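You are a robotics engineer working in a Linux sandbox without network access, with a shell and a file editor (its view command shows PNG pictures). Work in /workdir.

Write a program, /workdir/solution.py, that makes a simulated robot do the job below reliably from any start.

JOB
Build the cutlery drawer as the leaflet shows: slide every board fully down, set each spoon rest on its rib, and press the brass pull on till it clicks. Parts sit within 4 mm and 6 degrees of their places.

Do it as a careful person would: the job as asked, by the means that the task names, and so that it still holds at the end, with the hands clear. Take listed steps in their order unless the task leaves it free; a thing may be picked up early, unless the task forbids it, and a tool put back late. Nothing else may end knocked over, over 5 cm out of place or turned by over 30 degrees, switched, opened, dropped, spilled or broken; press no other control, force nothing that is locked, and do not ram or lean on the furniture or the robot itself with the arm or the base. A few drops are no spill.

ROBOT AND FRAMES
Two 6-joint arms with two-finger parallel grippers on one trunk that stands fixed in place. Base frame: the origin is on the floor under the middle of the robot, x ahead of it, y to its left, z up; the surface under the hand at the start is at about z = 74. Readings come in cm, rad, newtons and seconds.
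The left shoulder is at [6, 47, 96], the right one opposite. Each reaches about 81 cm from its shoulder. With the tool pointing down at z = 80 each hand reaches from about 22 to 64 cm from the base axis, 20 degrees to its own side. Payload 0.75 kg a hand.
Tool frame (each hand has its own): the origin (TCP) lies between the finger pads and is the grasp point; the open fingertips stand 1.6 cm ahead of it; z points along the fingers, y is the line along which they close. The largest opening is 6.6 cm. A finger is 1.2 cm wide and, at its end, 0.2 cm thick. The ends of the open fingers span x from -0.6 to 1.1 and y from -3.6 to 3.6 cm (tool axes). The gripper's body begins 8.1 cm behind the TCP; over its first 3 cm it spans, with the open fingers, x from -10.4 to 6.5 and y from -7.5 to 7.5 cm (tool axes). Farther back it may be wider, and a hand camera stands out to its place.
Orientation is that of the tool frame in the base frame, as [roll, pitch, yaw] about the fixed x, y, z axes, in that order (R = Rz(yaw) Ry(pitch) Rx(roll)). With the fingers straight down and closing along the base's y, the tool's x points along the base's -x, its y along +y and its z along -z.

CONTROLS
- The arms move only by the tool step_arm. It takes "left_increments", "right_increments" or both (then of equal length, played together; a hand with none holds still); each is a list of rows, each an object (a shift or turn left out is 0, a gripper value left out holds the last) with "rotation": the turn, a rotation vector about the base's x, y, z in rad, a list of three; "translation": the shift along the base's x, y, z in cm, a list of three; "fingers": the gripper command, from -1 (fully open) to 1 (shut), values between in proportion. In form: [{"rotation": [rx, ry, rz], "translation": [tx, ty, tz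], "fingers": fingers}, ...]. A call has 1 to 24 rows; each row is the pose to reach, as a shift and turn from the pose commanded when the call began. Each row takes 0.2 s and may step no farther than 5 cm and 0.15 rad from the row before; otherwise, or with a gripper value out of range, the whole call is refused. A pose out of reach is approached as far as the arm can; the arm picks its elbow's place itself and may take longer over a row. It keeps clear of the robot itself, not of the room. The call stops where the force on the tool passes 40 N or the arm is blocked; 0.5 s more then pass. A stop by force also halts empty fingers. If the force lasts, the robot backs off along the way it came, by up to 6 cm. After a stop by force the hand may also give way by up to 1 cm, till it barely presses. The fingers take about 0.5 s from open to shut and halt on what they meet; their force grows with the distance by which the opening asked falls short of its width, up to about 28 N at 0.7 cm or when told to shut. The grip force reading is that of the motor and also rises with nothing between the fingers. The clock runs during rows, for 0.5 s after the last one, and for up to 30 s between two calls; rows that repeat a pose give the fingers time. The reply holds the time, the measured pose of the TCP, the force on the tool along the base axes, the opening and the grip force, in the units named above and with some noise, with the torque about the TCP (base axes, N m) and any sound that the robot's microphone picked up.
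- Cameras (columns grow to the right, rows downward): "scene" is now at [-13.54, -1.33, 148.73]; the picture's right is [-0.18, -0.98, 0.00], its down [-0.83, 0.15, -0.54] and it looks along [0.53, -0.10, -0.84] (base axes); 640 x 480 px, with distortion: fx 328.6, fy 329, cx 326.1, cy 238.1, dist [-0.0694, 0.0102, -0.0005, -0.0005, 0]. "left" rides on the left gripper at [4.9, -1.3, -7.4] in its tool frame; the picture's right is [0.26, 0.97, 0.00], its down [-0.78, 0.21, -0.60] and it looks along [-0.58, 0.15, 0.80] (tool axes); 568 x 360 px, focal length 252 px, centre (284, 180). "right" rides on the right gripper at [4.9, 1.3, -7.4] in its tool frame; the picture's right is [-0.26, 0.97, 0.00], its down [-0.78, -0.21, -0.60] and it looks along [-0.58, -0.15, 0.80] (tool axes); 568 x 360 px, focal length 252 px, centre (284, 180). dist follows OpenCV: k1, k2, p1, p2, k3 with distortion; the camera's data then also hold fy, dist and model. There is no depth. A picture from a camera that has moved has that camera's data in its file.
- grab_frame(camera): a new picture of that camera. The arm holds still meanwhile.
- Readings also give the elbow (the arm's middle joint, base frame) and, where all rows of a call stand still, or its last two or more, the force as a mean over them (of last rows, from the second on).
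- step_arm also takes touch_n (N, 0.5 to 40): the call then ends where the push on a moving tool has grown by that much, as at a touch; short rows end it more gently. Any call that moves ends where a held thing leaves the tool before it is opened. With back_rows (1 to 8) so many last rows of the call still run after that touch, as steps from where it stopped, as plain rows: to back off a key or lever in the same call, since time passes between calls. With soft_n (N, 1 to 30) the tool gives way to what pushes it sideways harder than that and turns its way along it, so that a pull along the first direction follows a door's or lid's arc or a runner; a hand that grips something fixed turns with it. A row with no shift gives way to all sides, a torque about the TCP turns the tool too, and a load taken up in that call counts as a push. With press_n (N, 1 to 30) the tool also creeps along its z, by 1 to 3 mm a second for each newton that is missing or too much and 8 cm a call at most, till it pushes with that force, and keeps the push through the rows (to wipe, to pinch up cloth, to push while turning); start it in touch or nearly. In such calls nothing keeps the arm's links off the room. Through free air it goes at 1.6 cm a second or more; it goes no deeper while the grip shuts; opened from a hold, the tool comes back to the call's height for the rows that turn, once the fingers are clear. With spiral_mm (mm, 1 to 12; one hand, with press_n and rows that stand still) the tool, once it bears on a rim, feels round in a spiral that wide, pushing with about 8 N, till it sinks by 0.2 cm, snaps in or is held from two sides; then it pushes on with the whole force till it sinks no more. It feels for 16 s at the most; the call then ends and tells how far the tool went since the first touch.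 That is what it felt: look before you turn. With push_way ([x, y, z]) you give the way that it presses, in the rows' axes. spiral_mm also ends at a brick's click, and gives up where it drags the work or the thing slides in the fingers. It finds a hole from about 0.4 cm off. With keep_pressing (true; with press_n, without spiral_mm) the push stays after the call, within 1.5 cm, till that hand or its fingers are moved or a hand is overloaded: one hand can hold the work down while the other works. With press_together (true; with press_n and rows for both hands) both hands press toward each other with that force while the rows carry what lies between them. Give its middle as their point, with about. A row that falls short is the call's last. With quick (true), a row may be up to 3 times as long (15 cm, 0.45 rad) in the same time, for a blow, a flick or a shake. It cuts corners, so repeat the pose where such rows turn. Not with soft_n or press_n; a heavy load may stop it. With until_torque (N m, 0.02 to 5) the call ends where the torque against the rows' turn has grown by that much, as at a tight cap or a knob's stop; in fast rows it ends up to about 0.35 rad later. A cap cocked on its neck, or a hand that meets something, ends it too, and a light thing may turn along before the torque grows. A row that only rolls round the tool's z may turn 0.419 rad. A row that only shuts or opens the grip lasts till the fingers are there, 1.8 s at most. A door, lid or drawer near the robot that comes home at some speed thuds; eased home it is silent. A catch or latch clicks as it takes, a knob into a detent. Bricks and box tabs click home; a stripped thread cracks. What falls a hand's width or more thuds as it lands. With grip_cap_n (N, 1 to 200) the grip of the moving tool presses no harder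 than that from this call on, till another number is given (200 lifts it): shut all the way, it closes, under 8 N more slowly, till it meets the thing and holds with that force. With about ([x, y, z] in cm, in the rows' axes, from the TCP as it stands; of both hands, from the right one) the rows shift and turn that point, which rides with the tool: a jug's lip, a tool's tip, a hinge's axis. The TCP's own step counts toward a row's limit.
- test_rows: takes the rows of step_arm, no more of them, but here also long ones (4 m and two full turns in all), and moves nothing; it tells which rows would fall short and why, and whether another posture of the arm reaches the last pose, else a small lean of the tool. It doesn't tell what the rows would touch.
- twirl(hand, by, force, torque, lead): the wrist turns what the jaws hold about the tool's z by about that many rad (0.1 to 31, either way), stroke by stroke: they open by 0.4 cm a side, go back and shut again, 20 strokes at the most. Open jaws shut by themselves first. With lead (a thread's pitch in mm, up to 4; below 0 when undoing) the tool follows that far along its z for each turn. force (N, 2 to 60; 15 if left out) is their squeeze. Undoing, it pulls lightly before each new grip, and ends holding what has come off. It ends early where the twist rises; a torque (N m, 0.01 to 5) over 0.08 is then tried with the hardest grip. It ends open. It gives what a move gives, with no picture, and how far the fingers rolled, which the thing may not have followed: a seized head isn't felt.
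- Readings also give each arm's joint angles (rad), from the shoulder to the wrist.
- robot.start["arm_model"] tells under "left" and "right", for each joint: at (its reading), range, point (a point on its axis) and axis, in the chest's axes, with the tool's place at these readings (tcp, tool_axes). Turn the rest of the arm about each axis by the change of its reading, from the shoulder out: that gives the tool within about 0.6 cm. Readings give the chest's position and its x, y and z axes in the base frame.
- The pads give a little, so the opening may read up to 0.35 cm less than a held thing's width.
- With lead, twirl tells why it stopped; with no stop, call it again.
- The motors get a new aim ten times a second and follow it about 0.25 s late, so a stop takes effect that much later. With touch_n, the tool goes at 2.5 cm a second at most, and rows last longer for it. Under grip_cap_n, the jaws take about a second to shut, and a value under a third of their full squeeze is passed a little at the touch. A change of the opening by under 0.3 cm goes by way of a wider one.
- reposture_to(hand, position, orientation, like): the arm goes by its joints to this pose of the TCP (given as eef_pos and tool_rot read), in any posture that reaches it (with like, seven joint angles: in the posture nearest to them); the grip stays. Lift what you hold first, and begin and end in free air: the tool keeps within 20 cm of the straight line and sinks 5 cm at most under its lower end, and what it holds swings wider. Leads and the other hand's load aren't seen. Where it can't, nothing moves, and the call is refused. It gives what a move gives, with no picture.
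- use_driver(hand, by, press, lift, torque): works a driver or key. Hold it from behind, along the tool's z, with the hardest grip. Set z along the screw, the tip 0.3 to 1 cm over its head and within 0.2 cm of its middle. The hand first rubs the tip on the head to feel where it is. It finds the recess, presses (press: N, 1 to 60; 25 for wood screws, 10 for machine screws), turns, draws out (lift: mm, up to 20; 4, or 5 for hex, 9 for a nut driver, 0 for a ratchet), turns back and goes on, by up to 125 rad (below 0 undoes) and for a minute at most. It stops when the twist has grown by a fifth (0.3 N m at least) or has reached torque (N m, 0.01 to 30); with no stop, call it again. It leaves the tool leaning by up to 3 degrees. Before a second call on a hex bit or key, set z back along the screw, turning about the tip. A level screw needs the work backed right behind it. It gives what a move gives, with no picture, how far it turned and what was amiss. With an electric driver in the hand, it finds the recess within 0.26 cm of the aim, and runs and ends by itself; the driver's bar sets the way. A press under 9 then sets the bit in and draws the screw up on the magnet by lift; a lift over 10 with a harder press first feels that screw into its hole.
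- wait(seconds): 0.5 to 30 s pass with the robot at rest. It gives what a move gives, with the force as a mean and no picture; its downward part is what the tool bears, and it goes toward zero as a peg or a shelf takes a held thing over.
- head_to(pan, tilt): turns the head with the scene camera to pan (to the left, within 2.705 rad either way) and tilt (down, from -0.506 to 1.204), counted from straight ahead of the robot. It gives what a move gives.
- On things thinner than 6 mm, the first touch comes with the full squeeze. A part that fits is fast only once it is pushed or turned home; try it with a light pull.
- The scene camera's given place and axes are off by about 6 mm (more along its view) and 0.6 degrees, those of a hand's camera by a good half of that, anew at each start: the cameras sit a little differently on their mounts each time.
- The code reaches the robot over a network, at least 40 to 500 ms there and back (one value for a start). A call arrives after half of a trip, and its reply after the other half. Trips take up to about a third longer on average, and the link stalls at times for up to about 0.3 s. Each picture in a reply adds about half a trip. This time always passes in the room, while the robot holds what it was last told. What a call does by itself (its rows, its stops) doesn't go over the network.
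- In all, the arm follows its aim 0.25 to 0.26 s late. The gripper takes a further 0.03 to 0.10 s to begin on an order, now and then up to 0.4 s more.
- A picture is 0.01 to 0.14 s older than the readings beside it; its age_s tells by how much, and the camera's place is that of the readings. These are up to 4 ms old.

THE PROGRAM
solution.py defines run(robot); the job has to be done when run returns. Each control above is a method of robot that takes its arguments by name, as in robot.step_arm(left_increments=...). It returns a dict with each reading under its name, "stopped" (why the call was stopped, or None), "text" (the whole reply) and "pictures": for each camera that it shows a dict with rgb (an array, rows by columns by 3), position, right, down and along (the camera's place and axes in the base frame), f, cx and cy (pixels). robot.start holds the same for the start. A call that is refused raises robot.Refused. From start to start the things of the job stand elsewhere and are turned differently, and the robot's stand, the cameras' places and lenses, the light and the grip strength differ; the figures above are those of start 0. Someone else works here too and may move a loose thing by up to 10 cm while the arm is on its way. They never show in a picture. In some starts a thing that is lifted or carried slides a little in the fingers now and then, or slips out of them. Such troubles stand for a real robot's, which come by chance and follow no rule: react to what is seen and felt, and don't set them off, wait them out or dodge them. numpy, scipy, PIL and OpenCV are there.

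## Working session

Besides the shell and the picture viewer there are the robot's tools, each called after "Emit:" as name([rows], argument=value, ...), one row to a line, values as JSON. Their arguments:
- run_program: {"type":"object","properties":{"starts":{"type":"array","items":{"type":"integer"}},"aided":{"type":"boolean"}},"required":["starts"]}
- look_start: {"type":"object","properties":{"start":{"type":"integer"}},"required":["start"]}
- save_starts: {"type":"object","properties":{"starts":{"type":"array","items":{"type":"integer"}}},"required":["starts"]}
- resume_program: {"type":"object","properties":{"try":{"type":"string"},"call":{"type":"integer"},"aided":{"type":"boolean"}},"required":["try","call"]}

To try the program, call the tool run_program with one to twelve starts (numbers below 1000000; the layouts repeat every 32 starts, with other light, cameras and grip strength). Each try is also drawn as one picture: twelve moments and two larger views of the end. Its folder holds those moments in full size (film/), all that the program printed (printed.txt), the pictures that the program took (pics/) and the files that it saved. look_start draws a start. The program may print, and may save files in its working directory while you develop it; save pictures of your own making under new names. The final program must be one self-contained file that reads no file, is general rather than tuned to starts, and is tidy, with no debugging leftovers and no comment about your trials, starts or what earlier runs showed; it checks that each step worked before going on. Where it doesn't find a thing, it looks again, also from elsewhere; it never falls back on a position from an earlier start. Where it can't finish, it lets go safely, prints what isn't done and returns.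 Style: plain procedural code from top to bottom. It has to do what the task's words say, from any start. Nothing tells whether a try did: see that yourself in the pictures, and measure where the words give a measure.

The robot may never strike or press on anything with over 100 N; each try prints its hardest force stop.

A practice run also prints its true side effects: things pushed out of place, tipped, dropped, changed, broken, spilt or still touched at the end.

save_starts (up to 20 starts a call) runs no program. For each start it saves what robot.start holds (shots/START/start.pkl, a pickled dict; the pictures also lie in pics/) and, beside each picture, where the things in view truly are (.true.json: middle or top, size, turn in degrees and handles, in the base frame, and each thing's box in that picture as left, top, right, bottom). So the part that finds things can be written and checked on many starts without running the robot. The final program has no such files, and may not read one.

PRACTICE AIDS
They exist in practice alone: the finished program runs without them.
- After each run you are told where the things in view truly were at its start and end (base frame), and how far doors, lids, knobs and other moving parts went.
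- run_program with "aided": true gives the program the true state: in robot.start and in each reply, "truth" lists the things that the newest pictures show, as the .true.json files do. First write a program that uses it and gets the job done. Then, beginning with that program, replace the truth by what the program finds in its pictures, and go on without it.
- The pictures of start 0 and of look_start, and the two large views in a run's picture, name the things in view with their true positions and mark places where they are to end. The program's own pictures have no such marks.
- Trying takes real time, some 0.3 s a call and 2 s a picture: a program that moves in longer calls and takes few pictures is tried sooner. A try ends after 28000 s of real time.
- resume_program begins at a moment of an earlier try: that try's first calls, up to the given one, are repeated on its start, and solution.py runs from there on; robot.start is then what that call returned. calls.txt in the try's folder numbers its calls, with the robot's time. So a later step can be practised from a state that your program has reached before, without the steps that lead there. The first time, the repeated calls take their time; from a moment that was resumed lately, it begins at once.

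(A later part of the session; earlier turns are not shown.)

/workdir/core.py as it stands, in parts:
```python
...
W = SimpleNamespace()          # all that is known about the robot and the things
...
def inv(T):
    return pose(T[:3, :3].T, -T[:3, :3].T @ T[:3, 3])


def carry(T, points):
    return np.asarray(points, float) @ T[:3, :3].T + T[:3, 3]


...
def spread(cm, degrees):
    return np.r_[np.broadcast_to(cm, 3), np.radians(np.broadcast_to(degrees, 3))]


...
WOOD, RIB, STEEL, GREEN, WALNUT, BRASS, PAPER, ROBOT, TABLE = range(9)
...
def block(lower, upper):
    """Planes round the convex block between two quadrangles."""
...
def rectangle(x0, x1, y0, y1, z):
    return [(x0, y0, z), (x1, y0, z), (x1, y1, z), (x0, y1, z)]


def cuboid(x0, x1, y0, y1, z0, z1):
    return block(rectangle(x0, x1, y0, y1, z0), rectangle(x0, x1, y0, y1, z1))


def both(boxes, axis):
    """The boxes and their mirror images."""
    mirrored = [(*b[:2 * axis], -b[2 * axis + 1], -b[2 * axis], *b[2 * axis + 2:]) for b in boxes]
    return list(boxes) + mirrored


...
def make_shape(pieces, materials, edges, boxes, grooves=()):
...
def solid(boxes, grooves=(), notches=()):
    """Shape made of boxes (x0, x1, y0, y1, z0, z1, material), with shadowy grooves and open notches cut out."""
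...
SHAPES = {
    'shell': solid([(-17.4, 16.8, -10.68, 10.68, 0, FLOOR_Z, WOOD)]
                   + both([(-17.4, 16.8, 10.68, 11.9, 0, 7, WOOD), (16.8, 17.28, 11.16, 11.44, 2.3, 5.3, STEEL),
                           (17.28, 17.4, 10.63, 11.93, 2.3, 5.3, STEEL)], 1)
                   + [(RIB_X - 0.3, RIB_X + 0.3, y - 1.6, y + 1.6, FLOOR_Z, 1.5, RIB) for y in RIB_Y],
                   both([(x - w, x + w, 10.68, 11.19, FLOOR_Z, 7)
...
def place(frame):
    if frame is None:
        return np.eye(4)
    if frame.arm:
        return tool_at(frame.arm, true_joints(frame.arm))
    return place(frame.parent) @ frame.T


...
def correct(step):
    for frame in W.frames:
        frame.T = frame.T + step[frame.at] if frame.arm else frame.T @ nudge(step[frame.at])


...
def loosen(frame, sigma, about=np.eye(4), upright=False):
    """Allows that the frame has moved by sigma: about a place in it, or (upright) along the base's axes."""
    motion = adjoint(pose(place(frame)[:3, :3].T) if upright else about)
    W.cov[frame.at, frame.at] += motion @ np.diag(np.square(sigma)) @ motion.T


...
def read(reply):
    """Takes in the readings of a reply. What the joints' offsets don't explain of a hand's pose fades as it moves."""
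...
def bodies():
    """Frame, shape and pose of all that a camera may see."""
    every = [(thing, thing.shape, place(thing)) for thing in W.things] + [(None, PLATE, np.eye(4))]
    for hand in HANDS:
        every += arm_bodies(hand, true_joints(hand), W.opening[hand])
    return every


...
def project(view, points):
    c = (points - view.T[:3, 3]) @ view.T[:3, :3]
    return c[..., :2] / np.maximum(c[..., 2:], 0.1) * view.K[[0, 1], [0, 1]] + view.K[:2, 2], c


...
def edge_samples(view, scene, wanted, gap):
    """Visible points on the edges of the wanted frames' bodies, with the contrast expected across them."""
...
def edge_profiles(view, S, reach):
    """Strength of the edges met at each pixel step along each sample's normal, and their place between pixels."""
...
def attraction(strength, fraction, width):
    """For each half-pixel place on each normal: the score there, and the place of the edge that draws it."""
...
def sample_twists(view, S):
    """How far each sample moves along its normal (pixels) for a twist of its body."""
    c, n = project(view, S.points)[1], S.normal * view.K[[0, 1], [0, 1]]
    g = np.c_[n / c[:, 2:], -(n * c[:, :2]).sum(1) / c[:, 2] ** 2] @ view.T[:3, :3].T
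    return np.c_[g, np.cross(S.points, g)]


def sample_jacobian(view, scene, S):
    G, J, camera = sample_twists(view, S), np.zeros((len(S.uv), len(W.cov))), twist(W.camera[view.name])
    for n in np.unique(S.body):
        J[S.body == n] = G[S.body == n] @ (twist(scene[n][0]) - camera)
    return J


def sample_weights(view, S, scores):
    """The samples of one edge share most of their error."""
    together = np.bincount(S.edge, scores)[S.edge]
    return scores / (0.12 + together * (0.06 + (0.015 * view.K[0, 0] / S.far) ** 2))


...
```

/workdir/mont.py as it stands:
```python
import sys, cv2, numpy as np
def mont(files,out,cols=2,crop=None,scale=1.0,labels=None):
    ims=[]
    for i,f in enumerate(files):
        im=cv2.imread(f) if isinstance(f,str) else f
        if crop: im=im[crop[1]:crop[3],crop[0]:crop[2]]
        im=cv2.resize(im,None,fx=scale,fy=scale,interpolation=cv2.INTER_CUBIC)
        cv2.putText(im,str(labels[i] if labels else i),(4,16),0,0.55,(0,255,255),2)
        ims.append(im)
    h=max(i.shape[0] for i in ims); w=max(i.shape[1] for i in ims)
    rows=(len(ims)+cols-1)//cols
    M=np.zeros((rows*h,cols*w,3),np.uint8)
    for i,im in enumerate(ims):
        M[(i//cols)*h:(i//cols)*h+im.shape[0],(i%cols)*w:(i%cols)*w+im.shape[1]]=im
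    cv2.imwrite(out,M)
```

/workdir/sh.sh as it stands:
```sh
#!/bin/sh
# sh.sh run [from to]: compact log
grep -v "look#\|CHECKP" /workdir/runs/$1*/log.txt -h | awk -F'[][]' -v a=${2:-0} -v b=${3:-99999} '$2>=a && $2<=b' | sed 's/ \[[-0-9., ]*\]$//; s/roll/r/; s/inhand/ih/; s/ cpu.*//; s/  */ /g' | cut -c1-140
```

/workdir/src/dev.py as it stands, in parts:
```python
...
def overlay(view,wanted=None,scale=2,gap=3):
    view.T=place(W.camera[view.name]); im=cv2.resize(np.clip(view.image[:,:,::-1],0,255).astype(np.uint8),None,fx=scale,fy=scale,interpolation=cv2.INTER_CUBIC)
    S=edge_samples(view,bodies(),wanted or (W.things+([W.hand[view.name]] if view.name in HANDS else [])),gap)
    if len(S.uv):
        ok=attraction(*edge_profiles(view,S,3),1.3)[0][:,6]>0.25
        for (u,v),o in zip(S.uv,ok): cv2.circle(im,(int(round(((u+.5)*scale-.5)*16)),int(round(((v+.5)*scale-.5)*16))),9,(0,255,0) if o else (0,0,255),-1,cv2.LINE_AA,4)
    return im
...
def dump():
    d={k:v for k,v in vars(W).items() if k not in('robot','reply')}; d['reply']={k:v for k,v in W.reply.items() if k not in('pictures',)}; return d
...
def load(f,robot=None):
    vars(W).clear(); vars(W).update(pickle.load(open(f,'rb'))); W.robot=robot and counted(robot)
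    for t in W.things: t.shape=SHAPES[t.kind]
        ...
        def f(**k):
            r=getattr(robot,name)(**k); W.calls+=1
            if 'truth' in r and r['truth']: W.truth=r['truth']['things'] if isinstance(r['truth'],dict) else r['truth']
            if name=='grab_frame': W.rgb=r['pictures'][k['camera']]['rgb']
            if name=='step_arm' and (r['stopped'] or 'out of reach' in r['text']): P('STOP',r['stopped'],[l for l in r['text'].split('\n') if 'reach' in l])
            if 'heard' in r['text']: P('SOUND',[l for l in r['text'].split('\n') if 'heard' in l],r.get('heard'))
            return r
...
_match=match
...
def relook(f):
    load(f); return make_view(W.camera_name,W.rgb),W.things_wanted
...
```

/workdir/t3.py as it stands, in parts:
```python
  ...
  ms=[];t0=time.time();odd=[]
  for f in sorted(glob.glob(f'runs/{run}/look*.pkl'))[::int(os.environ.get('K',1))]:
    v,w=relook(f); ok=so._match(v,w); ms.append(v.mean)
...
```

```bash
cd /workdir && ./sh.sh 031_start100 150 | grep -v "^\[[0-9]*\]  *[a-z_]*<" | grep -v "leave\|make_sure -> T\|pick -> T\|bring -> T\|get_rid" | cut -c1-130 | head -120
```

```text
[158] find right front 0.79/0.09 True [ 42. -39.] -3,1,0,-1°
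[158] inspect front -> True
[165] find right pull 0.83/0.12 True [ 25. -20.] -3,2,-0,-1°
[165] inspect pull -> True
[176] find right spoon rest 0.86/0.12 True [ 64. -37.] -2,-2,-0,0°
[176] inspect spoon rest -> True
[188] find right spoon rest 0.77/0.12 True [ 35. -45.] -4,2,-0,-0°
[188] inspect spoon rest -> True
[188] sp -6,2,0,10° sp -0,5,0,1° sh -2,3,-0,0° fr -3,1,-0,-0° pu -3,2,-0,-1° sp -3,-2,-0,0° sp -4,2,-0,-0°
[188] missing [] edge 22.5 offs [array([-12., -0., -5., 6., 40., 13.]), array([-12., 2., -3., 26., 20., 60.])]
[199] WAY end board left 0 [ 0. 0. -1. -1.7 0. 4.2] 6.9 real 186
[248] enter -> True
[272] put_in -> True
[283] SITS True [-0.5 -0.4 0.4 0.1 -0.5 -0.0] 0.75 true in shell [-15.93 -0.11 3.9 ] tilt 0 est
[296] better_shell_path -> tuple
[310] slide_shell -> False
[310] SHELL [45. -2.] -94 goal [41. -5.] 141
[316] find scene shell 0.69/0.12 True [45. -2.] -1,3,-0,-0°
[330] find right shell 0.77/0.12 True [45. -2.] -1,3,-0,-0°
[330] inspect shell -> True
[330] find_again shell -> True
[330] better_shell_path -> tuple
[416] slide_shell -> True
[416] SHELL [40. -4.] 140 goal [40. -4.] 140
[422] WAY end board left 1 [ 0.16 0. -0.99 -2.7 0. 4.18] 7.2 real 397
[475] enter -> True
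[485] put_in -> True
[500] SITS True [0.2 -0.5 0.1 -0.4 -0.1 -0.0] 0.84 true in shell [15.2 0.09 3.9 ] tilt 0 est
[516] WAY long divider left 0 [-0.16 0. -0.99 2. 0. 3.38] 6.7 real 464
[595] enter -> True
[623] enter -> True
[634] put_in -> True
[659] SITS True [1.5 -0.1 -0.0 -0.2 0.6 -0.1] 0.66 true in shell [-0.4 -5.43 3.3 ] tilt 0 est
[667] WAY long divider left 1 [-0.31 0. -0.95 0. 0. 3.32] 6.5 real 589
[735] enter -> True
[752] put_in -> True
[758] SITS True [-0.7 -0.1 0.3 -0.3 -0.0 0.2] 0.69 true in shell [-0.5 -0.03 3.3 ] tilt 0 est
[772] WAY long divider left 2 [-0.31 0. -0.95 2. 0. 3.32] 6.3 real 678
[847] enter -> True
[862] put_in -> True
[872] SITS True [0.9 0.2 0.0 0.5 -0.1 0.0] 0.73 true in shell [-0.39 5.29 3.3 ] tilt 0 est
[890] WAY cross divider right 0 [ 0. 0. -1. 2.73 0. 3.6 ] 6.8 real 784
[954] enter -> True
[982] put_in -> True
[989] SITS True [0.7 -0.1 0.3 -0.7 0.0 -0.1] 0.91 true in shell [ 3.75 -0.12 3.3 ] tilt 1 est
[1005] WAY cross divider right 1 [ 0. 0. -1. -2.73 0. 4.3 ] 5.4 real 887
[1058] enter -> True
[1086] put_in -> True
[1096] SITS True [-0.9 0.2 0.6 0.3 -0.4 0.2] 0.95 true in shell [ 9.3 -0.03 3.3 ] tilt 1 est
[1110] WAY spoon rest right 2 [ 0. 0. -1. 0. 0. 2.2] 7.0 real 987
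[1184] put_in -> True
[1191] SITS True [-1.8 -0.0 2.1 -0.2 0.3 1.0] 0.68 true in shell [-9.51 2.46 2.2 ] tilt 0 est
[1205] WAY spoon rest right 3 [ 0. 0. -1. 0. 0. 2.2] 7.0 real 1066
[1296] put_in -> True
[1302] SITS True [-1.5 -0.2 2.0 -0.1 -0.0 0.0] 0.88 true in shell [-9.45 8. 2.2 ] tilt 0 est
[1316] WAY spoon rest right 1 [ 0.16 0. -0.99 0. 0. 2.58] 6.1 real 1166
[1408] put_in -> True
[1419] SITS False [2.0 -0.1 2.6 -0.2 -0.5 0.3] 0.89 true in shell [-9.43 -3.08 2.2 ] tilt 0 est
[1435] press right -> None
[1443] poke spoon rest -> None
[1443] SITS False [0.2 -0.0 2.5 -0.7 -1.2 0.5] 0.72 true in shell [-9.4 -2.8 2.2] tilt 0 est
[1460] press right -> None
[1467] poke spoon rest -> None
[1467] SITS False [0.3 -0.1 2.6 -0.9 -0.4 0.4] 0.82 true in shell [-9.48 -2.86 2.2 ] tilt 0 est
[1467] make_sure -> False
[1482] WAY spoon rest right 1 [ 0.16 0. -0.99 0. 0. 2.58] 6.2 real 1315
[1729] put_in -> False
[1835] put_in -> False
[1982] put_in -> False
[1982] STOP stopped in row 14 (right hand): the force on the tool passed its limit at 40 N (the readings are from after the stop);
[2005] find scene spoon rest 0.44/0.05 False [52. -5.] 
[2005] find scene spoon rest 0.56/0.12 False [52. -5.] 
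[2030] find right spoon rest 0.59/0.06 False [52. -5.] 
[2047] find right spoon rest 0.47/0.04 False [52. -5.] 
[2075] find left spoon rest 0.43/0.01 False [52. -5.] 
[2090] find right spoon rest 0.42/0.04 False [52. -5.] 
[2102] find right spoon rest 0.48/0.03 False [52. -5.] 
[2127] find right spoon rest 0.58/0.02 False [52. -5.] 
[2143] find right spoon rest 0.60/0.03 False [52. -5.] 
[2158] find right spoon rest 0.59/0.06 False [52. -5.] 
[2158] hunt spoon rest -> False
[2158] find_again spoon rest -> False
[2158] better_shell_path -> tuple
[2243] slide_shell -> True
[2243] SHELL [34. 0.] 87 goal [32. 0.] 88
[2250] find scene spoon rest 0.48/0.10 False [52. -5.] 
[2250] find scene spoon rest 0.56/0.12 False [52. -5.] 
[2267] find left spoon rest 0.41/0.05 False [52. -5.] 
[2283] find right spoon rest 0.41/0.01 False [52. -5.] 
[2302] find right spoon rest 0.41/0.12 False [52. -5.] 
[2314] find left spoon rest 0.38/0.01 False [52. -5.] 
[2325] find left spoon rest 0.46/0.00 False [52. -5.] 
[2340] find right spoon rest 0.39/0.01 False [52. -5.] 
[2354] find right spoon rest 0.42/0.01 False [52. -5.] 
[2373] find left spoon rest 0.46/0.04 False [52. -5.] 
[2373] hunt spoon rest -> False
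[2373] find_again spoon rest -> False
[2373] better_shell_path -> tuple
[2476] slide_shell -> True
[2476] SHELL [51. -8.] 84 goal [52. -8.] 82
[2483] find scene spoon rest 0.36/0.11 False [52. -5.] 
[2483] find scene spoon rest 0.55/0.03 False [52. -5.] 
[2498] find right spoon rest 0.00/0.12 False [52. -5.] 
[2508] find right spoon rest 0.72/0.11 True [ 64. -13.] -8,241,12,89°
[2530] find right spoon rest 0.55/0.00 False [ 64. -13.] 
[2530] inspect spoon rest -> False
[2549] find right spoon rest 0.40/0.12 False [ 64. -13.] 
[2562] find right spoon rest 0.34/0.12 False [ 64. -13.] 
[2579] find left spoon rest 0.67/0.04 True [47. 21.] -177,584,28,-82°
[2601] find left spoon rest 0.54/0.05 False [47. 21.] 
[2601] inspect spoon rest -> False
[2611] find right spoon rest 0.49/0.05 False [47. 21.] 
[2626] find left spoon rest 0.54/0.03 False [47. 21.] 
[2638] find right spoon rest 0.60/0.03 False [47. 21.] 
[2638] hunt spoon rest -> False
[2638] find_again spoon rest -> False
[2638] WAY spoon rest right 1 [ 0. 0. -1. 0. 0. 2.6] 6.2 real 2563
[2657] pick -> False
[2672] find scene spoon rest 0.49/0.05 False [ 53. -19.] 
[2672] find scene spoon rest 0.00/0.12 False [ 53. -19.] 
```

```bash
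cd /workdir && ls runs/031_start96/pics | sed 's/.*_//' | sort | uniq -c; awk '{print $4}' runs/031_start96/calls.txt | sort | uniq -c; for d in runs/030_* runs/031_*; do echo $d $(ls -l --time-style=+%H:%M:%S -tr $d/*.pkl | sed -n '1p;$p' | awk '{print $6}'); done; python - <<'E'
import glob,os,re,numpy as np
fs=sorted(glob.glob('runs/031_start96/look*.pkl'))
n=np.array([int(f[-8:-4]) for f in fs]); t=np.array([os.path.getmtime(f) for f in fs])
calls=[l.split() for l in open('runs/031_start96/calls.txt') if l[0].isdigit()]
sim={int(c[0]):float(c[1]) for c in calls}; kind={int(c[0]):c[3] for c in calls}
A=[];b=[]
for i in range(len(n)-1):
    ks=[kind[k] for k in range(n[i]+1,n[i+1]+1)]
    A.append([ks.count('grab_frame'),len(ks)-ks.count('grab_frame'),sim[n[i+1]]-sim[n[i]]]); b.append(t[i+1]-t[i])
print(np.linalg.lstsq(np.array(A),np.array(b),rcond=None)[0],np.sum(A,0),sum(b))
E
du -sh runs; df -h . | tail -1; nproc
```

```text
    123 left.json
    123 left.png
    183 right.json
    183 right.png
     40 scene.json
     40 scene.png
    343 grab_frame
      1 head_to
     36 reposture_to
    589 step_arm
runs/030_start33 21:48:31 21:56:32
runs/030_start39 21:48:19 21:53:34
runs/030_start53 21:48:34 21:54:26
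runs/030_start66 21:49:49 21:53:35
runs/030_start68 21:49:28 21:53:13
runs/030_start82 21:48:24 21:51:44
runs/031_start100 22:08:35 22:54:16
runs/031_start96 22:08:34 22:39:50
runs/031_start97 22:08:33 22:50:28
[ 1.05357597 -0.992571    1.04715744] [ 335.   584.  1938.4] 1803.0964698791504
4.7G	runs
/dev/vda        252G  6.1G   76G   8% /
2
```

```bash
cd /workdir && ./sh.sh 031_start96 430 850 | cut -c1-120; grep -n "look#" runs/031_start96/log.txt | awk -F'[][]' '$2>1295 && $2<1312' | cut -c1-150
```

```text
[432] WAY long divider left 2 [ 0.16 0. -0.99 -3. 0. 3.38] 6.6 real 408
[445] pick -> True
[457] bring<g x 1.2 y -0.5 -1.5 z 105.1 98.2 r 1.4 ih 0.2 sh 0.86
[463] bring<g x 0.1 y 0.6 0.5 z 71.1 67.5 r -0.3 ih 0.0 sh 0.67
[463] bring -> True
[468] hover<put_in x 0.8 y -0.3 1.1 z 69.3 69.4 r 0.0 ih 0.0 sh 0.65
[479] sink<enter x -1.1 y 0.5 1.3 z 62.1 42.4 r 0.2 ih 3.6 sh 0.58
[487] enter<g x -0.9 y -0.9 0.2 z 61.7 39.5 r 0.2 ih 4.8 sh 0.55
[494] enter<g x 2.0 y 1.1 -0.9 z 60.2 38.5 r 0.3 ih 5.9 sh 0.56
[502] enter<g x 2.4 y 1.1 -0.6 z 56.2 34.0 r 0.3 ih 6.4 sh 0.55
[502] enter -> False
[506] withdraw<put_in x 3.3 y 0.6 0.4 z 100.9 78.2 r 0.4 ih 6.7 sh 0.70
[509] hover<put_in x -1.1 y 1.1 -1.3 z 72.3 70.9 r 0.1 ih 6.8 sh 0.67
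[521] sink<enter x 1.2 y 0.3 -0.2 z 56.3 56.8 r -0.2 ih 7.1 sh 0.64
[528] enter<g x 1.5 y 0.2 -0.4 z 54.0 57.2 r -0.4 ih 6.3 sh 0.64
[536] enter<g x 1.2 y 0.2 -0.3 z 52.3 56.2 r -0.6 ih 5.7 sh 0.63
[543] enter<g x 1.9 y 0.3 -0.2 z 51.0 51.3 r -0.7 ih 5.9 sh 0.62
[543] enter -> True
[546] slide_down<put_board x 1.7 y -0.1 -0.0 z 44.3 46.7 r -0.1 ih 5.8 sh 0.59
[550] slide_down<put_board x 1.7 y 0.6 -0.0 z 10.9 3.6 r 0.1 ih 8.1 sh 0.53
[553] centre<put_board x 1.6 y 0.2 0.0 z 11.5 3.6 r 0.0 ih 8.1 sh 0.52
[555] centre<put_board x 1.5 y -0.0 -0.4 z 11.9 3.3 r -0.1 ih 8.1 sh 0.52
[558] centre<put_board x 1.5 y -0.5 0.7 z 12.5 3.7 r -0.1 ih 8.1 sh 0.52
[560] centre<put_board x 1.0 y -0.3 0.2 z 13.5 4.4 r -0.1 ih 8.1 sh 0.55
[562] centre<put_board x 0.9 y -0.6 0.2 z 13.9 5.4 r -0.1 ih 7.9 sh 0.57
[565] put_in -> True
[571] leave -> None
[578] SITS True [0.7 -0.6 1.1 0.8 -0.0 0.1] 0.78 true in shell [-0.4 5.45 3.3 ] tilt 0 est
[578] make_sure -> True
[589] WAY long divider left 1 [ 0.16 0. -0.99 -3. 0. 3.38] 6.3 real 556
[604] pick -> True
[615] bring<g x -1.9 y 0.0 0.3 z 99.6 94.0 r 0.2 ih -1.4 sh 0.51
[623] bring<g x -1.8 y 0.2 0.1 z 98.7 93.3 r 0.3 ih -1.4 sh 0.25
[630] bring<g x -2.1 y 0.0 0.1 z 88.2 70.4 r 0.5 ih 0.9 sh 0.87
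[637] bring<g x -1.1 y 2.1 3.1 z 69.1 66.6 r -0.4 ih 1.2 sh 0.62
[637] bring -> True
[649] sink<enter x -3.0 y 1.0 -2.3 z 64.3 43.4 r -1.3 ih 4.6 sh 0.58
[656] enter<g x 0.1 y -1.5 -2.6 z 61.7 41.2 r -1.4 ih 5.3 sh 0.58
[663] enter<g x -0.8 y 0.2 -1.6 z 63.2 34.2 r -1.4 ih 7.2 sh 0.60
[670] enter<g x 1.8 y 0.0 -1.2 z 59.8 34.3 r -1.2 ih 7.2 sh 0.59
[670] enter -> False
[675] withdraw<put_in x 0.6 y -0.8 -0.6 z 104.3 75.6 r -1.4 ih 7.3 sh 0.61
[678] hover<put_in x 1.3 y 0.7 1.0 z 69.5 71.1 r 0.1 ih 7.2 sh 0.64
[690] sink<enter x -0.6 y 1.8 -1.3 z 63.0 50.9 r -0.3 ih 10.0 sh 0.62
[697] enter<g x 0.5 y -0.4 -1.0 z 62.0 45.7 r -0.7 ih 11.3 sh 0.62
[704] enter<g x 1.8 y -0.8 -1.2 z 61.6 42.1 r -0.9 ih 12.5 sh 0.59
[712] enter<g x 0.7 y -0.9 -1.6 z 61.3 37.7 r -1.3 ih 13.1 sh 0.59
[712] enter -> False
[716] withdraw<put_in x -2.4 y -2.3 -3.6 z 106.6 78.1 r -1.9 ih 13.9 sh 0.62
[723] put_in<g x -3.5 y -3.1 -3.7 z 108.0 78.6 r -1.8 ih 14.0 sh 0.68
[726] hover<put_in x -0.5 y 0.3 0.1 z 71.2 71.2 r 0.4 ih 13.9 sh 0.53
[739] sink<enter x 1.4 y -0.0 -0.6 z 55.5 57.4 r 0.1 ih 14.3 sh 0.56
[746] enter<g x -0.2 y 0.2 0.1 z 51.8 55.1 r -0.0 ih 13.6 sh 0.54
[746] enter -> True
[749] slide_down<put_board x 1.6 y -1.2 0.0 z 44.8 47.9 r -0.4 ih 13.6 sh 0.50
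[753] slide_down<put_board x 2.6 y -1.9 -2.8 z 5.1 16.1 r -0.2 ih 12.1 sh 0.41
[759] withdraw<put_in x 2.1 y -1.1 -2.9 z 83.2 85.4 r -0.2 ih 13.9 sh 0.83
[762] hover<put_in x 0.4 y 2.1 2.4 z 75.1 76.9 r 0.3 ih 13.9 sh 0.86
[766] hover<put_in x 2.3 y -0.8 -1.6 z 71.3 73.4 r -0.2 ih 13.9 sh 0.53
[779] sink<enter x -4.8 y 1.4 -0.1 z 64.4 32.7 r -0.1 ih 19.2 sh 0.53
[786] enter<g x 0.5 y -0.7 -1.8 z 59.9 37.1 r -0.5 ih 19.2 sh 0.49
[794] enter<g x 0.8 y -0.5 -2.0 z 56.0 35.2 r -0.5 ih 19.2 sh 0.50
[794] enter -> True
[797] slide_down<put_board x 1.5 y -1.6 -2.0 z 35.5 37.4 r -0.1 ih 19.2 sh 0.47
[800] slide_down<put_board x 2.0 y -2.9 -2.4 z 2.5 14.8 r -0.1 ih 17.4 sh 0.41
[807] withdraw<put_in x -0.7 y -1.3 -1.5 z 84.4 84.5 r 0.1 ih 19.5 sh 0.85
[812] put_in<g x -0.8 y -0.8 -0.7 z 84.1 84.4 r -0.6 ih 19.5 sh 0.73
[814] hover<put_in x -0.9 y 1.6 0.7 z 72.1 71.9 r -0.2 ih 19.4 sh 0.77
[826] sink<enter x 0.3 y 0.2 0.7 z 52.9 52.0 r -0.6 ih 19.6 sh 0.72
[826] enter -> True
[829] slide_down<put_board x 1.0 y -0.3 0.4 z 39.9 43.9 r -0.2 ih 19.0 sh 0.73
[832] slide_down<put_board x 0.9 y -1.8 -1.2 z 3.0 7.0 r 0.1 ih 18.3 sh 0.46
[835] centre<put_board x 1.3 y -2.1 1.6 z 4.2 6.9 r -0.3 ih 18.5 sh 0.52
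[838] centre<put_board x 1.0 y -1.4 1.7 z 5.7 7.3 r -0.4 ih 18.3 sh 0.67
[840] centre<put_board x 1.6 y -1.5 1.3 z 6.0 9.1 r -0.7 ih 17.9 sh 0.84
[842] centre<put_board x 1.5 y -1.7 0.9 z 8.5 9.2 r -1.1 ih 18.0 sh 1.25
[844] centre<put_board x 1.4 y -1.9 0.8 z 10.2 9.4 r -1.2 ih 18.0 sh 1.18
[846] put_in -> True
424:[1298]   look#604 left r77 S85 E98 L67 C92 s1.2 m86 
428:[1304]   look#608 right S92 E83 L64 L88 L78 C86 C95 r91 s2.2 m84 
429:[1308]   look#610 left S98 E100 L89 L74 L73 r87 s2.1 m91 
```

```bash
cd /workdir && python - <<'E'
import json,glob,re,collections,numpy as np
seen={}
for s in range(32):
    for t in json.load(open(f'shots/{s}/pics/000_scene.true.json'))['things']:
        seen.setdefault(t['name'],collections.Counter())[tuple(t.get('size',()))]+=1
for k,v in seen.items(): print(k,v.most_common(4))
print(t)
X=collections.defaultdict(list)
for f in glob.glob('runs/*/log.txt')+glob.glob('runs/*/printed.txt'):
    for m in re.finditer(r'true in shell \[([-\d. ]+)\]',open(f).read()):
        p=np.array(m.group(1).split(),float)
        key=min([-15.9,15.2,-0.4,3.8,9.3,-9.4,17.9,19.5],key=lambda x:abs(x-p[0]))
        if abs(key-p[0])<.5 and p[2]<8: X[key].append(p)
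for k,v in X.items(): v=np.array(v); print(k,len(v),v[:,0].mean().round(3),v[:,0].std().round(3),v[:,2].mean().round(2))
E
grep -o "^\[[0-9]*\] \(pick\|bring\|put_in\|leave\|make_sure\|slide_shell\|better_shell_path\|calibrate_arm\|inspect\|make_room\) .*cpu [0-9.]*" runs/031_start96/log.txt | awk '{s[$2]+=$NF; n[$2]++} END{for(k in s) print k,n[k],s[k]}'; cat cal.py | head -80
```

```text
drawer shell [((34.8, 23.8, 7.0), 32)]
grooved end board [((0.9, 22.0, 6.1), 64)]
long divider [((30.9, 0.6, 4.8), 96)]
cross divider [((0.6, 22.0, 4.8), 64)]
spoon rest [((2.4, 4.6, 2.6), 128)]
drawer front [((2.1, 26.8, 8.4), 32)]
edge pull [((4.0, 5.0, 1.6), 32)]
drawer leaflet [((42.0, 19.3, 26.5), 17)]
{'name': 'edge pull', 'centre': [37.5, -44.6, 74.8], 'size': [4.0, 5.0, 1.6], 'yaw': 79.0, 'tilt': 0, 'foot_top_z': [74.0, 75.6], 'box': [464, 251, 481, 270]}
17.9 12 17.839 0.116 4.59
19.5 5 19.416 0.045 7.62
15.2 10 15.134 0.037 3.91
-15.9 10 -15.933 0.029 3.93
-0.4 29 -0.416 0.098 3.4
3.8 7 3.823 0.059 3.3
9.3 6 9.327 0.026 3.3
-9.4 28 -9.395 0.052 2.2
leave 13 0
inspect 8 31.3
slide_shell 2 8
make_room 1 3.7
make_sure 13 25.4
pick 14 7
bring 13 49
put_in 13 52.3
calibrate_arm 2 16.3
better_shell_path 3 4.7
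from t2 import *
P0=dict(x1=16.7,wi=10.7,gd=11.11,fl=0.9,ga0=-16.3,ga1=-15.3,gb0=14.6,gb1=15.6,gc0=4.1,gc1=4.8,gd0=9.1,gd1=9.8,rx0=-9.7,rx1=-9.2,rz=1.3,ra0=1.2,ra1=4.2,rb0=6.6,rb1=9.6,
  n0=11.15,n1=11.45,h0=10.72,h1=11.88,hx=17.25,tz0=2.5,tz1=5.5,
  eg0=5.05,eg1=5.75,egm=0.35,egd=-0.1,et=0.45,
  ls0=4.3,ls1=5.0,ls2=9.5,ls3=10.2,lsz=2.4,lt=0.3,
  cg0=5.05,cg1=5.75,cgm=0.35,csz=2.4,ct=0.3,
  ft=0.75,rec=2.7,recz=8.15,ch0=10.4,ch1=12.2,cs0=11.0,cs1=11.6,cy=1.35,cz0=1.4,cz1=5.2,fl0=9.7,fl1=12.9,fy=0.85,fz0=1.9,
  Lx=7.6,Lb0=5.8,Lz=2.2,Ly0=-10.2,Ly1=10.4,Rx=6.6,Rb0=4.8,Rz=2.21,Ry0=-7.0,Ry1=6.6,
  pl0=-1.75,pl1=-0.2,pl2=0.05,pl3=1.75,pz=1.35,pzl=0.8)
def shapes(p):
    globals().update({'_'+k:v for k,v in p.items()}); S={}
    S['shell']=solid([(-17.4,_x1,-_wi,_wi,0,_fl,FLOOR)]+mirror([(-17.4,_x1,_wi,11.9,0,7,WOOD),(_x1,_hx,_n0,_n1,_tz0,_tz1,STEEL),(_hx,17.4,_h0,_h1,_tz0,_tz1,STEEL),
      (_rx0,_rx1,_ra0,_ra1,_fl,_rz,RIB),(_rx0,_rx1,_rb0,_rb1,_fl,_rz,RIB)],1),
      mirror([(a,b,_wi,_gd,_fl,7) for a,b in ((_ga0,_ga1),(_gb0,_gb1),(_gc0,_gc1),(_gd0,_gd1))],1))
    S['end']=solid([(-11,11,-_et,_et,0,6.1,WOOD)],[(a,b,-_et,_egd,0,6.1) for a,b in ((_eg0,_eg1),(-_eg1,-_eg0),(-_egm,_egm))])
    S['long']=solid([(-15.45,15.45,-_lt,_lt,0,4.8,WOOD)],[(a,b,-_lt,_lt,_lsz,4.8) for a,b in ((_ls0,_ls1),(_ls2,_ls3))])
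    S['cross']=solid([(-11,11,-_ct,_ct,0,4.8,WOOD)],[(a,b,-_ct,_ct,0,_csz) for a,b in ((_cg0,_cg1),(-_cg1,-_cg0),(-_cgm,_cgm))])
    S['front']=solid([(-13.4,13.4,-_ft,_ft,0,8.4,GREEN)]+mirror([(_fl0,_fl1,_ft,_fy,_fz0,_cz1,STEEL),(_ch0,_ch1,_ft,_cy,_cz0,_cz1,STEEL)],0),[(-_rec,_rec,-_ft,_ft,_recz,8.4)]+mirror([(_cs0,_cs1,_ft,_cy,_cz0,_cz1)],0))
    S['front']['cuts']=S['front']['cuts'][1:]
    S['rackL']=solid([(-_Lx,_Lx,_Ly0,_Ly1,0,0.6,WALNUT)]+mirror([(_Lb0,_Lx,_Ly0,_Ly1,0.6,_Lz,WALNUT)],0))
    S['rackR']=solid([(-_Rx,_Rx,_Ry0,_Ry1,0,0.6,WALNUT)]+mirror([(_Rb0,_Rx,_Ry0,_Ry1,0.6,_Rz,WALNUT)],0))
    S['pull']=solid([(-2,2,-2.5,2.5,_pz,1.6,BRASS),(-2,_pl0,-2.5,2.5,0,_pz,BRASS),(_pl1,_pl2,-2.5,2.5,0,_pz,BRASS),(_pl3,2,-2.5,2.5,_pzl,_pz,BRASS)])
    return S
def world(run,S):
    B=[]; add=lambda k,T:B.append(dict(shape=S[k],T=T,moves=[],kind=k))
    t=truth(run,'drawer shell')[0]; add('shell',pose(Rz(np.radians(t['yaw'])),t['centre'][:2]+[74]))
    for n,k in (('grooved end board','end'),('long divider','long'),('cross divider','cross')):
        for t in truth(run,n): add(k,pose(np.eye(3),t['centre'][:2]+[74.6]))
    x=B[-1]['T'][0,3]
    t=truth(run,'drawer front')[0]; add('front',pose(Rz(np.radians(t['yaw']+90)),t['centre'][:2]+[t['foot_top_z'][0]])@pose(np.eye(3),[0,-0.3,0]))
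    t=truth(run,'edge pull')[0]; add('pull',pose(Rz(np.radians(t['yaw'])),t['centre'][:2]+[t['foot_top_z'][0]]))
    add('rackL',pose(np.eye(3),[x-3,28.5,74])); add('rackR',pose(np.eye(3),[x,-34.2,74]))
    return B
if __name__=='__main__':
    p=dict(P0)
    if os.path.exists('cal.json'): p.update(json.load(open('cal.json')))
    keys=list(p); S=shapes(p)
    runs=['006_start23','007_start2','007_start20','007_start22','008_start25','008_start3']
    W={r:world(r,S) for r in runs}; V=[]; free=[]
    for r in runs:
        for b in W[r]:
            k=b['kind']
            f=freedom(b['T'],[.05,.05,.01] if k=='shell' else [.01,.01,.01] if k[:4]=='rack' else [.05,.05,.02],[.01,.01,.4] if k in('shell','pull') else 0.01 if k[:4]=='rack' else [.7,.05,.3]); b['moves']=[f]; free.append(f)
        for d in load(r,None):
            if d['tag'] in('park','fingers'): continue
            h=d['cam']; v=make_view(d['pictures'][h]); v['blind']=dark_mask(v['rgb']); del v['rgb']
            f=freedom(tool(d,h),0.7,3); v['moves']=[f]; v['run']=r; v['file']=d['file']; v['h']=h; v['Tr']=tool(d,h); v['C0']=v['T'].copy(); v['cmd']=d['cmd'][h]
            want=[i for i,b in enumerate(W[r]) if b['kind'][:4]!='rack']
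            res=fit([v],W[r],[want],[f],30,200)
            if res['share']>0.33 and res['count']>25: V.append(v); free.append(f)
            else: print('drop',d['file'],res['share'],res['count'])
    idx={id(f):i for i,f in enumerate(free)}; n=6*len(free)
    for it,wd in enumerate([4,3,3,2,2,1.5,1.5,1,1,1]):
        S=shapes(p); dS={}
        for k in keys:
            q=dict(p); q[k]+=0.0004; S2=shapes(q)
            for s in S:
                if S2[s]['edges'].shape!=S[s]['edges'].shape: print('topology',k); continue
                dd=(S2[s]['edges']-S[s]['edges'])/0.0004
                if np.abs(dd).max()>0 and np.abs(dd).max()<2: dS.setdefault(s,[]).append((keys.index(k),dd.mean(1)))
        A=np.zeros((n+len(keys),)*2); g=np.zeros(n+len(keys)); tot=cnt=0
        for v in V:
            B=W[v['run']]
            for b in B: b['shape']=S[b['kind']]
            E=edge_samples(v,B,range(len(B)),4.0); fl=v['moves']+[b['moves'][0] for b in B]
            J=jacobian(v,E,B,fl); R=int(2*wd+1); sc,aim,_=pull_tables(*edge_profiles(v,E,R),wd); w=sc[:,2*R]; r=aim[:,2*R]
            Jp=np.zeros((len(w),len(keys)))
            for i,b in enumerate(B):
                m=E['body']==i; f=b['moves'][0]; gr=(J[m,6*(i+1):6*(i+1)+3]/f['sigma'][:3])
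                for k,dd in dS.get(b['kind'],[]): Jp[m,k]=(gr*dd[E['edge'][m]]).sum(1)
            cols=np.r_[np.concatenate([6*idx[id(f)]+np.arange(6) for f in fl]),n+np.arange(len(keys))]; JJ=np.c_[J,Jp]
            A[np.ix_(cols,cols)]+=JJ.T@(JJ*w[:,None])/wd**2; g[cols]+=JJ.T@(w*r)/wd**2; tot+=w.sum(); cnt+=len(w); v['share']=w.mean()
        A[np.arange(n),np.arange(n)]+=1; g[:n]-=np.concatenate([f['x'] for f in free]); A[n+np.arange(len(keys)),n+np.arange(len(keys))]+=25
        x=np.linalg.solve(A,g)*1.3
        apply(x[:n],free,V+[b for r in runs for b in W[r]])
        for k,dx in zip(keys,x[n:]): p[k]+=dx
        print(it,tot/cnt)
    sd=np.sqrt(np.diag(np.linalg.inv(A))[n:])
    print(' '.join(f'{k}={p[k]:.3f}({s*1000:.0f})' for k,s in zip(keys,sd)))
    json.dump(p,open('cal.json','w'))
```

```bash
cd /workdir && rm -f v/a.png && cat tf.py && python - <<'E'
from tf import *
import glob
ims=[];lab=[]
for run,c in (('031_start96',604),('031_start96',608),('031_start96',610),('031_start100',0)):
    fs=sorted(glob.glob(f'runs/{run}/look*.pkl'))
    if c==0:
        L=[l for l in open(f'runs/{run}/log.txt') if 'look#' in l and 1410<float(l[1:l.index(']')])<1420]; print(L); c=int(L[-1].split('#')[1].split()[0])
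    v,w=relook(f'runs/{run}/look{c:04d}.pkl'); so._match(v,w)
    r=[t for t in so.W.things if t.kind=='spoon rest' and t.parent is not None][-1]
    r=min([t for t in w if t.kind=='spoon rest' and t.share],key=lambda t:np.linalg.norm(so.place(t)[:3,3]-v.T[:3,3]))
    uv=so.project(v,carry(so.place(r),r.shape.middle))[0]; sc=5
    for im in (cv2.resize(v.image[:,:,::-1].clip(0,255).astype(np.uint8),None,fx=sc,fy=sc,interpolation=cv2.INTER_CUBIC),overlay(v,w,sc,2)):
        im=np.pad(im,((300,300),(300,300),(0,0))); u,vv=(uv*sc+300).astype(int); ims.append(im[vv-200:vv+200,u-200:u+200]); lab.append(str(c))
mont(ims,'v/a.png',4,labels=lab)
E
```

```text
from solution import *
import solution as so
from mont import mont
def start(s): return SimpleNamespace(start=pickle.load(open(f'shots/{s}/start.pkl','rb')))
if __name__=='__main__':
  ims=[]
  for s in (0,23):
    r=start(s); begin(r)
    for h in HANDS:
        v=make_view(h,r.start['pictures'][h]['rgb']); m0=W.camera[h].T.copy(); t=time.time()
        print(s,h,fit(v,[W.hand[h]]),W.camera[h].T[:3,3]-m0[:3,3],time.time()-t); ims.append(overlay(v,[W.hand[h]],1.4))
  mont(ims,'v/a.png',2)
['[1414]   look#602 right S73 L82 L63 C88 C59 r79 E66 s2.1 m74 \n', '[1419]   look#604 left S79 E71 L77 L76 L105 C82 C81 r80 r89 E70 s3.8 m81 \n']
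```

View /workdir/v/a.png

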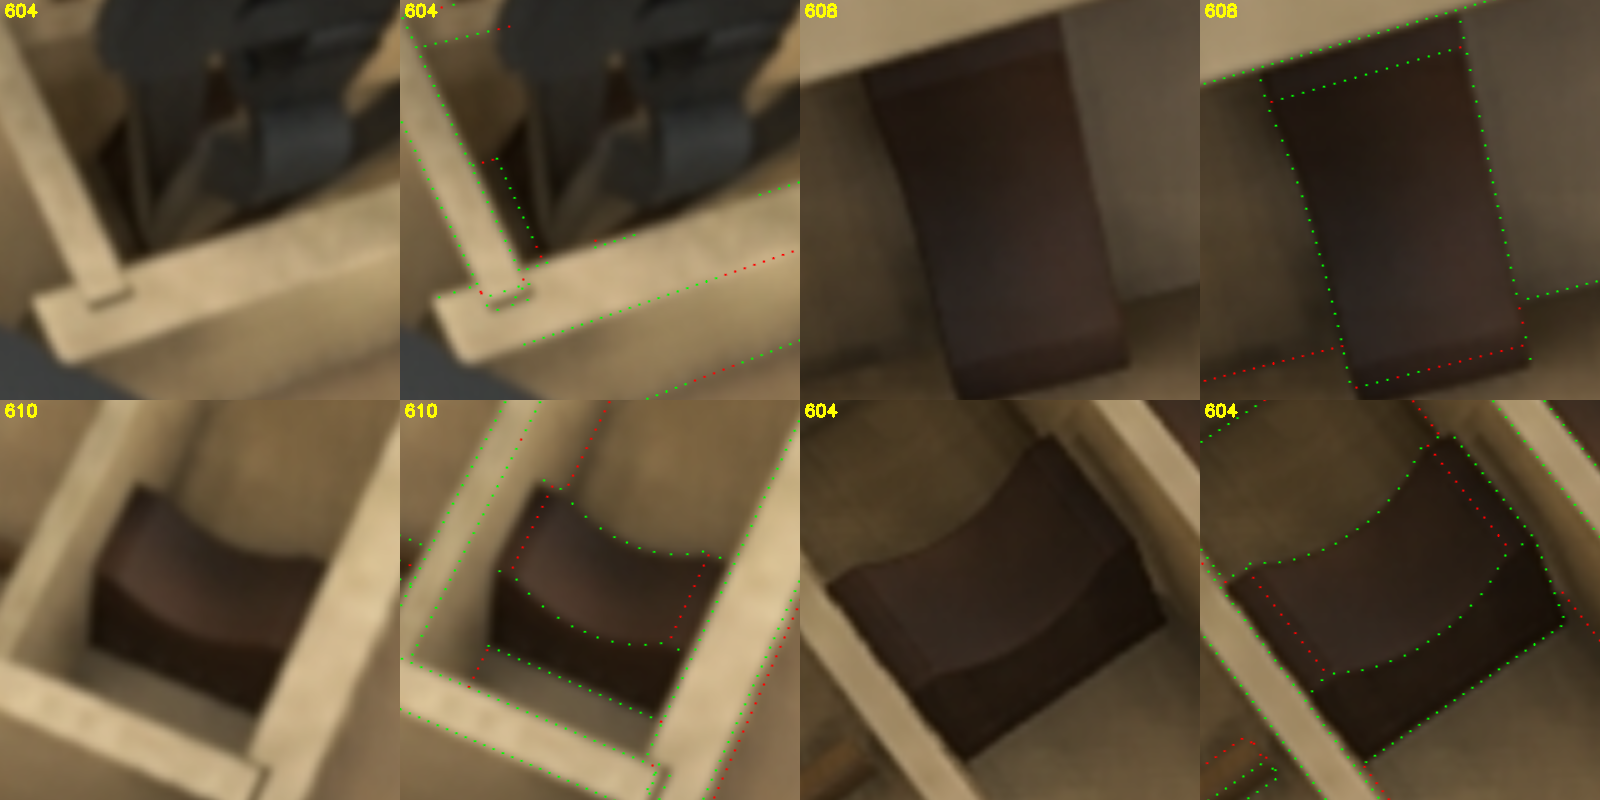

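```bash
cd /workdir && cat > cal2.py <<'E'
# shape calibration from stored looks
from tf import *
import glob
P0=dict(x1=16.6,wi=10.68,gd=11.19,fl=0.9,e0=-15.95,e1=15.15,c0=3.83,c1=9.33,ew=0.49,cw=0.34,rx=-9.4,rw=.3,rz=1.5,rl=1.6,ry0=2.74,ry1=8.25,H=7.0,wo=11.9,
 n0=11.16,n1=11.44,hx=17.25,hx1=17.4,h0=10.63,h1=11.93,tz0=2.3,tz1=5.3,
 et=.455,eg=5.46,egw=.34,egd=-.05,eh=6.1,el=11.0,
 lt=.31,ls0=4.23,ls1=9.73,lsw=.335,lsz=2.42,lh=4.8,
 ct=.31,cg=5.46,cgw=.335,csz=2.42,ch=4.8,cl=11.0,
 ft=.75,fl0=9.8,fl1=13.0,fy=.82,fz0=2.2,fz1=5.17,ch0=10.28,ch1=12.22,cy=1.35,cz0=1.9,cs0=10.97,cs1=11.53,cz1=5.0,rec=2.57,recz=8.1,fh=8.4,fL=13.4,
 rL=2.3,rW=1.2,ra=1.85,rza=2.6,rze=2.58,rzb=2.1,rzc=1.82,rg=.37,rgz=.65,
 pL=2.5,pz=1.38,plz=.85,ply=-2.78,pg=.77,pg1=1.0,py0=-3.0)
def shapes(p):
    p=SimpleNamespace(**p); S={}
    S['shell']=solid([(-17.4,p.x1,-p.wi,p.wi,0,p.fl,WOOD)]+both([(-17.4,p.x1,p.wi,p.wo,0,p.H,WOOD),(p.x1,p.hx,p.n0,p.n1,p.tz0,p.tz1,STEEL),(p.hx,p.hx1,p.h0,p.h1,p.tz0,p.tz1,STEEL)],1)
        +[(p.rx-p.rw,p.rx+p.rw,y-p.rl,y+p.rl,p.fl,p.rz,RIB) for y in (-p.ry1,-p.ry0,p.ry0,p.ry1)],both([(x-w,x+w,p.wi,p.gd,p.fl,p.H) for x,w in((p.e0,p.ew),(p.e1,p.ew),(p.c0,p.cw),(p.c1,p.cw))],1))
    S['end board']=solid([(-p.el,p.el,-p.et,p.et,0,p.eh,WOOD)],[(x-p.egw,x+p.egw,-p.et,p.egd,0,p.eh) for x in(-p.eg,0,p.eg)])
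    S['long divider']=solid([(-15.45,15.45,-p.lt,p.lt,0,p.lh,WOOD)],[(x-p.lsw,x+p.lsw,-p.lt,p.lt,p.lsz,p.lh) for x in(p.ls0,p.ls1)])
    S['cross divider']=solid([(-p.cl,p.cl,-p.ct,p.ct,0,p.ch,WOOD)],[(x-p.cgw,x+p.cgw,-p.ct,p.ct,0,p.csz) for x in(-p.cg,0,p.cg)])
    S['front']=solid([(-p.fL,p.fL,-p.ft,p.ft,0,p.fh,GREEN)]+both([(p.fl0,p.fl1,p.ft,p.fy,p.fz0,p.fz1,STEEL),(p.ch0,p.ch1,p.ft,p.cy,p.cz0,p.fz1,STEEL)],0),both([(p.cs0,p.cs1,p.fy,p.cy,p.cz0,p.cz1)],0),[(-p.rec,p.rec,-p.ft,p.ft,p.recz,p.fh)])
    S['pull']=solid([(-p.pL,p.pL,p.py0,p.pg1,p.pz,1.6,BRASS),(-p.pL,p.pL,p.py0,p.ply,p.plz,p.pz,BRASS)]+both([(-p.pL,p.pL,p.pg,p.pg1,0,p.pz,BRASS)],1))
    top=[(-p.rL,p.rze),(-p.ra,p.rza),(-1.2,p.rzb),(-0.45,p.rzc)]; top+=[(-x,z) for x,z in top[::-1]]; w=p.rW
    pieces=[cuboid(*b) for b in both([(-p.rL,p.rL,p.rg,w,0,p.rgz)],1)]; edges=[[(x,-w,z),(x,w,z)] for x,z in top if abs(x)>1.5]
    for (xa,za),(xb,zb) in zip(top,top[1:]):
        roof=[(xa,-w,za),(xb,-w,zb),(xb,w,zb),(xa,w,za)]; pieces.append(block(rectangle(xa,xb,-w,w,p.rgz),roof)); edges+=[roof[:2],roof[2:]]
    for s in(-1,1):
        edges.append([(-p.rL,w*s,0),(p.rL,w*s,0)])
        for x in(-p.rL,p.rL):
            face=[(x,w*s,p.rze),(x,w*s,0),(x,p.rg*s,0),(x,p.rg*s,p.rgz)]; edges+=list(zip(face,face[1:]))
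    S['spoon rest']=make_shape(pieces,[WALNUT]*len(pieces),edges,[(-2.3,2.3,-1.2,1.2,0,2.6)])
    return S
def use(S):
    SHAPES.update(S)
    for t in W.things: t.shape=SHAPES[t.kind]
if __name__=='__main__':
    p=dict(P0); p.update(n0=11.161,h0=10.631,lsz=2.421)
    if os.path.exists('cal2.json'): p.update(json.load(open('cal2.json')))
    fixed=sys.argv[1].split(','); keys=[k for k in p if k not in fixed]; SHAPES.update(shapes(p))
    fs=[]
    for r,tmax in (('031_start96',1890),('031_start97',2000),('031_start100',1470)):
        for l in open(f'runs/{r}/log.txt'):
            if 'look#' in l and 'scene' not in l and 'REJ' not in l and float(l[1:l.index(']')])<tmax: fs.append(f'runs/{r}/look{int(l.split("#")[1].split()[0]):04d}.pkl')
    fs=[f for k,f in enumerate(fs) if k%3==0]+[f for f in sorted(glob.glob('runs/030*/look*.pkl'))][::5]
    V=[]
    for f in fs:
        v,w=relook(f)
        if v.name=='scene': continue
        for t in w: loosen(t,spread(.12,.5) if t.seat is not None or t in W.held.values() else spread((.1,.1,.02),(.1,.1,.5)))
        loosen(W.hand[v.name],spread(.2,.5)); cov=W.cov.copy()
        if not so._match(v,w): continue
        w=[t for t in w if (t.share or 0)>.55]
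        if w: V.append((v,w,dict(vars(W)),np.linalg.cholesky(cov+1e-11*np.eye(len(cov)))))
    print(len(V),'views',flush=True)
    for it in range(4):
        S0=shapes(p); dS={}
        for k in keys:
            q=dict(p); q[k]+=0.0004; S2=shapes(q)
            for s in S0:
                if S2[s].edges.shape!=S0[s].edges.shape: print('topology',k); continue
                dd=(S2[s].edges-S0[s].edges)/0.0004
                if 0<np.abs(dd).max()<2: dS.setdefault(s,[]).append((keys.index(k),dd))
        A=np.eye(len(keys))*100; g=np.zeros(len(keys)); keep=[]; tot=[]
        for v,w,state,root in V:
            vars(W).clear(); vars(W).update(state); use(S0); v.T=place(W.camera[v.name]); scene=bodies(); S=edge_samples(v,scene,w,4.0)
            if len(S.uv)<20: continue
            J=sample_jacobian(v,scene,S)@root; G=sample_twists(v,S)[:,:3]; Jp=np.zeros((len(J),len(keys))); first=0
            for n,(fr,sh,T) in enumerate(scene):
                if fr not in w: continue
                m=S.body==n; e=S.edge[m]-first; first+=len(sh.edges); E=sh.edges[e]; loc=carry(inv(T),S.points[m])
                u=(np.linalg.norm(loc-E[:,0],axis=1)/np.linalg.norm(E[:,1]-E[:,0],axis=1))[:,None]
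                for k,dd in dS.get(fr.kind,[]): Jp[m,k]=((G[m]@T[:3,:3])*(dd[e,0]*(1-u)+dd[e,1]*u)).sum(1)
            score,aim=(t[:,6] for t in attraction(*edge_profiles(v,S,3),1.3)); wt=sample_weights(v,S,score*score.clip(0,.4)/.4); tot.append(score.mean())
            H=np.linalg.inv(J.T@(J*wt[:,None])+np.eye(J.shape[1])); B=J.T@(Jp*wt[:,None]); b=J.T@(wt*aim)
            A+=Jp.T@(Jp*wt[:,None])-B.T@H@B; g+=Jp.T@(wt*aim)-B.T@H@b; keep.append((state,root,H,B,b))
        x=np.linalg.solve(A,g)*1.3
        for state,root,H,B,b in keep: vars(W).clear(); vars(W).update(state); correct(root@H@(b-B@x))
        for k,dx in zip(keys,x): p[k]+=dx
        print(it,np.mean(tot),flush=True)
    print(' '.join(f'{k}={p[k]:.3f}({s*1000:.0f})' for k,s in zip(keys,np.sqrt(np.diag(np.linalg.inv(A))))))
    json.dump(p,open('cal2_out.json','w'))
E
rm -f cal2.json; time OMP_NUM_THREADS=1 python cal2.py none 2>&1 | tail -12
```

```text
269 views
0 0.6374755
1 0.6559131
2 0.66038084
3 0.6636768
x1=16.718(8) wi=10.609(3) gd=11.124(4) fl=0.890(6) e0=-15.932(5) e1=15.236(8) c0=3.871(6) c1=9.393(7) ew=0.487(2) cw=0.323(1) rx=-9.359(4) rw=0.276(2) rz=1.480(7) rl=1.608(2) ry0=2.737(3) ry1=8.209(4) H=7.020(6) wo=11.830(4) n0=11.031(9) n1=11.391(10) hx=17.247(9) hx1=17.507(9) h0=10.558(7) h1=11.927(7) tz0=2.379(12) tz1=5.284(9) et=0.459(1) eg=5.451(3) egw=0.333(1) egd=-0.061(2) eh=6.150(5) el=10.979(7) lt=0.310(1) ls0=4.233(8) ls1=9.727(7) lsw=0.320(1) lsz=2.486(6) lh=4.844(5) ct=0.314(1) cg=5.441(6) cgw=0.320(3) csz=2.441(8) ch=4.796(7) cl=11.018(11) ft=0.756(2) fl0=9.460(10) fl1=13.006(13) fy=0.793(6) fz0=2.141(11) fz1=5.084(9) ch0=10.222(11) ch1=12.166(12) cy=1.348(5) cz0=1.858(11) cs0=10.903(12) cs1=11.494(12) cz1=5.064(13) rec=2.544(5) recz=8.069(10) fh=8.361(10) fL=13.399(13) rL=2.301(3) rW=1.196(2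) ra=1.791(4) rza=2.539(7) rze=2.476(7) rzb=2.188(8) rzc=1.914(7) rg=0.335(6) rgz=0.650(100) pL=2.493(7) pz=1.443(14) plz=0.826(21) ply=-2.793(16) pg=0.788(7) pg1=0.983(7) py0=-2.977(12)
real	2m4.469s
user	1m46.402s
sys	0m14.728s
```

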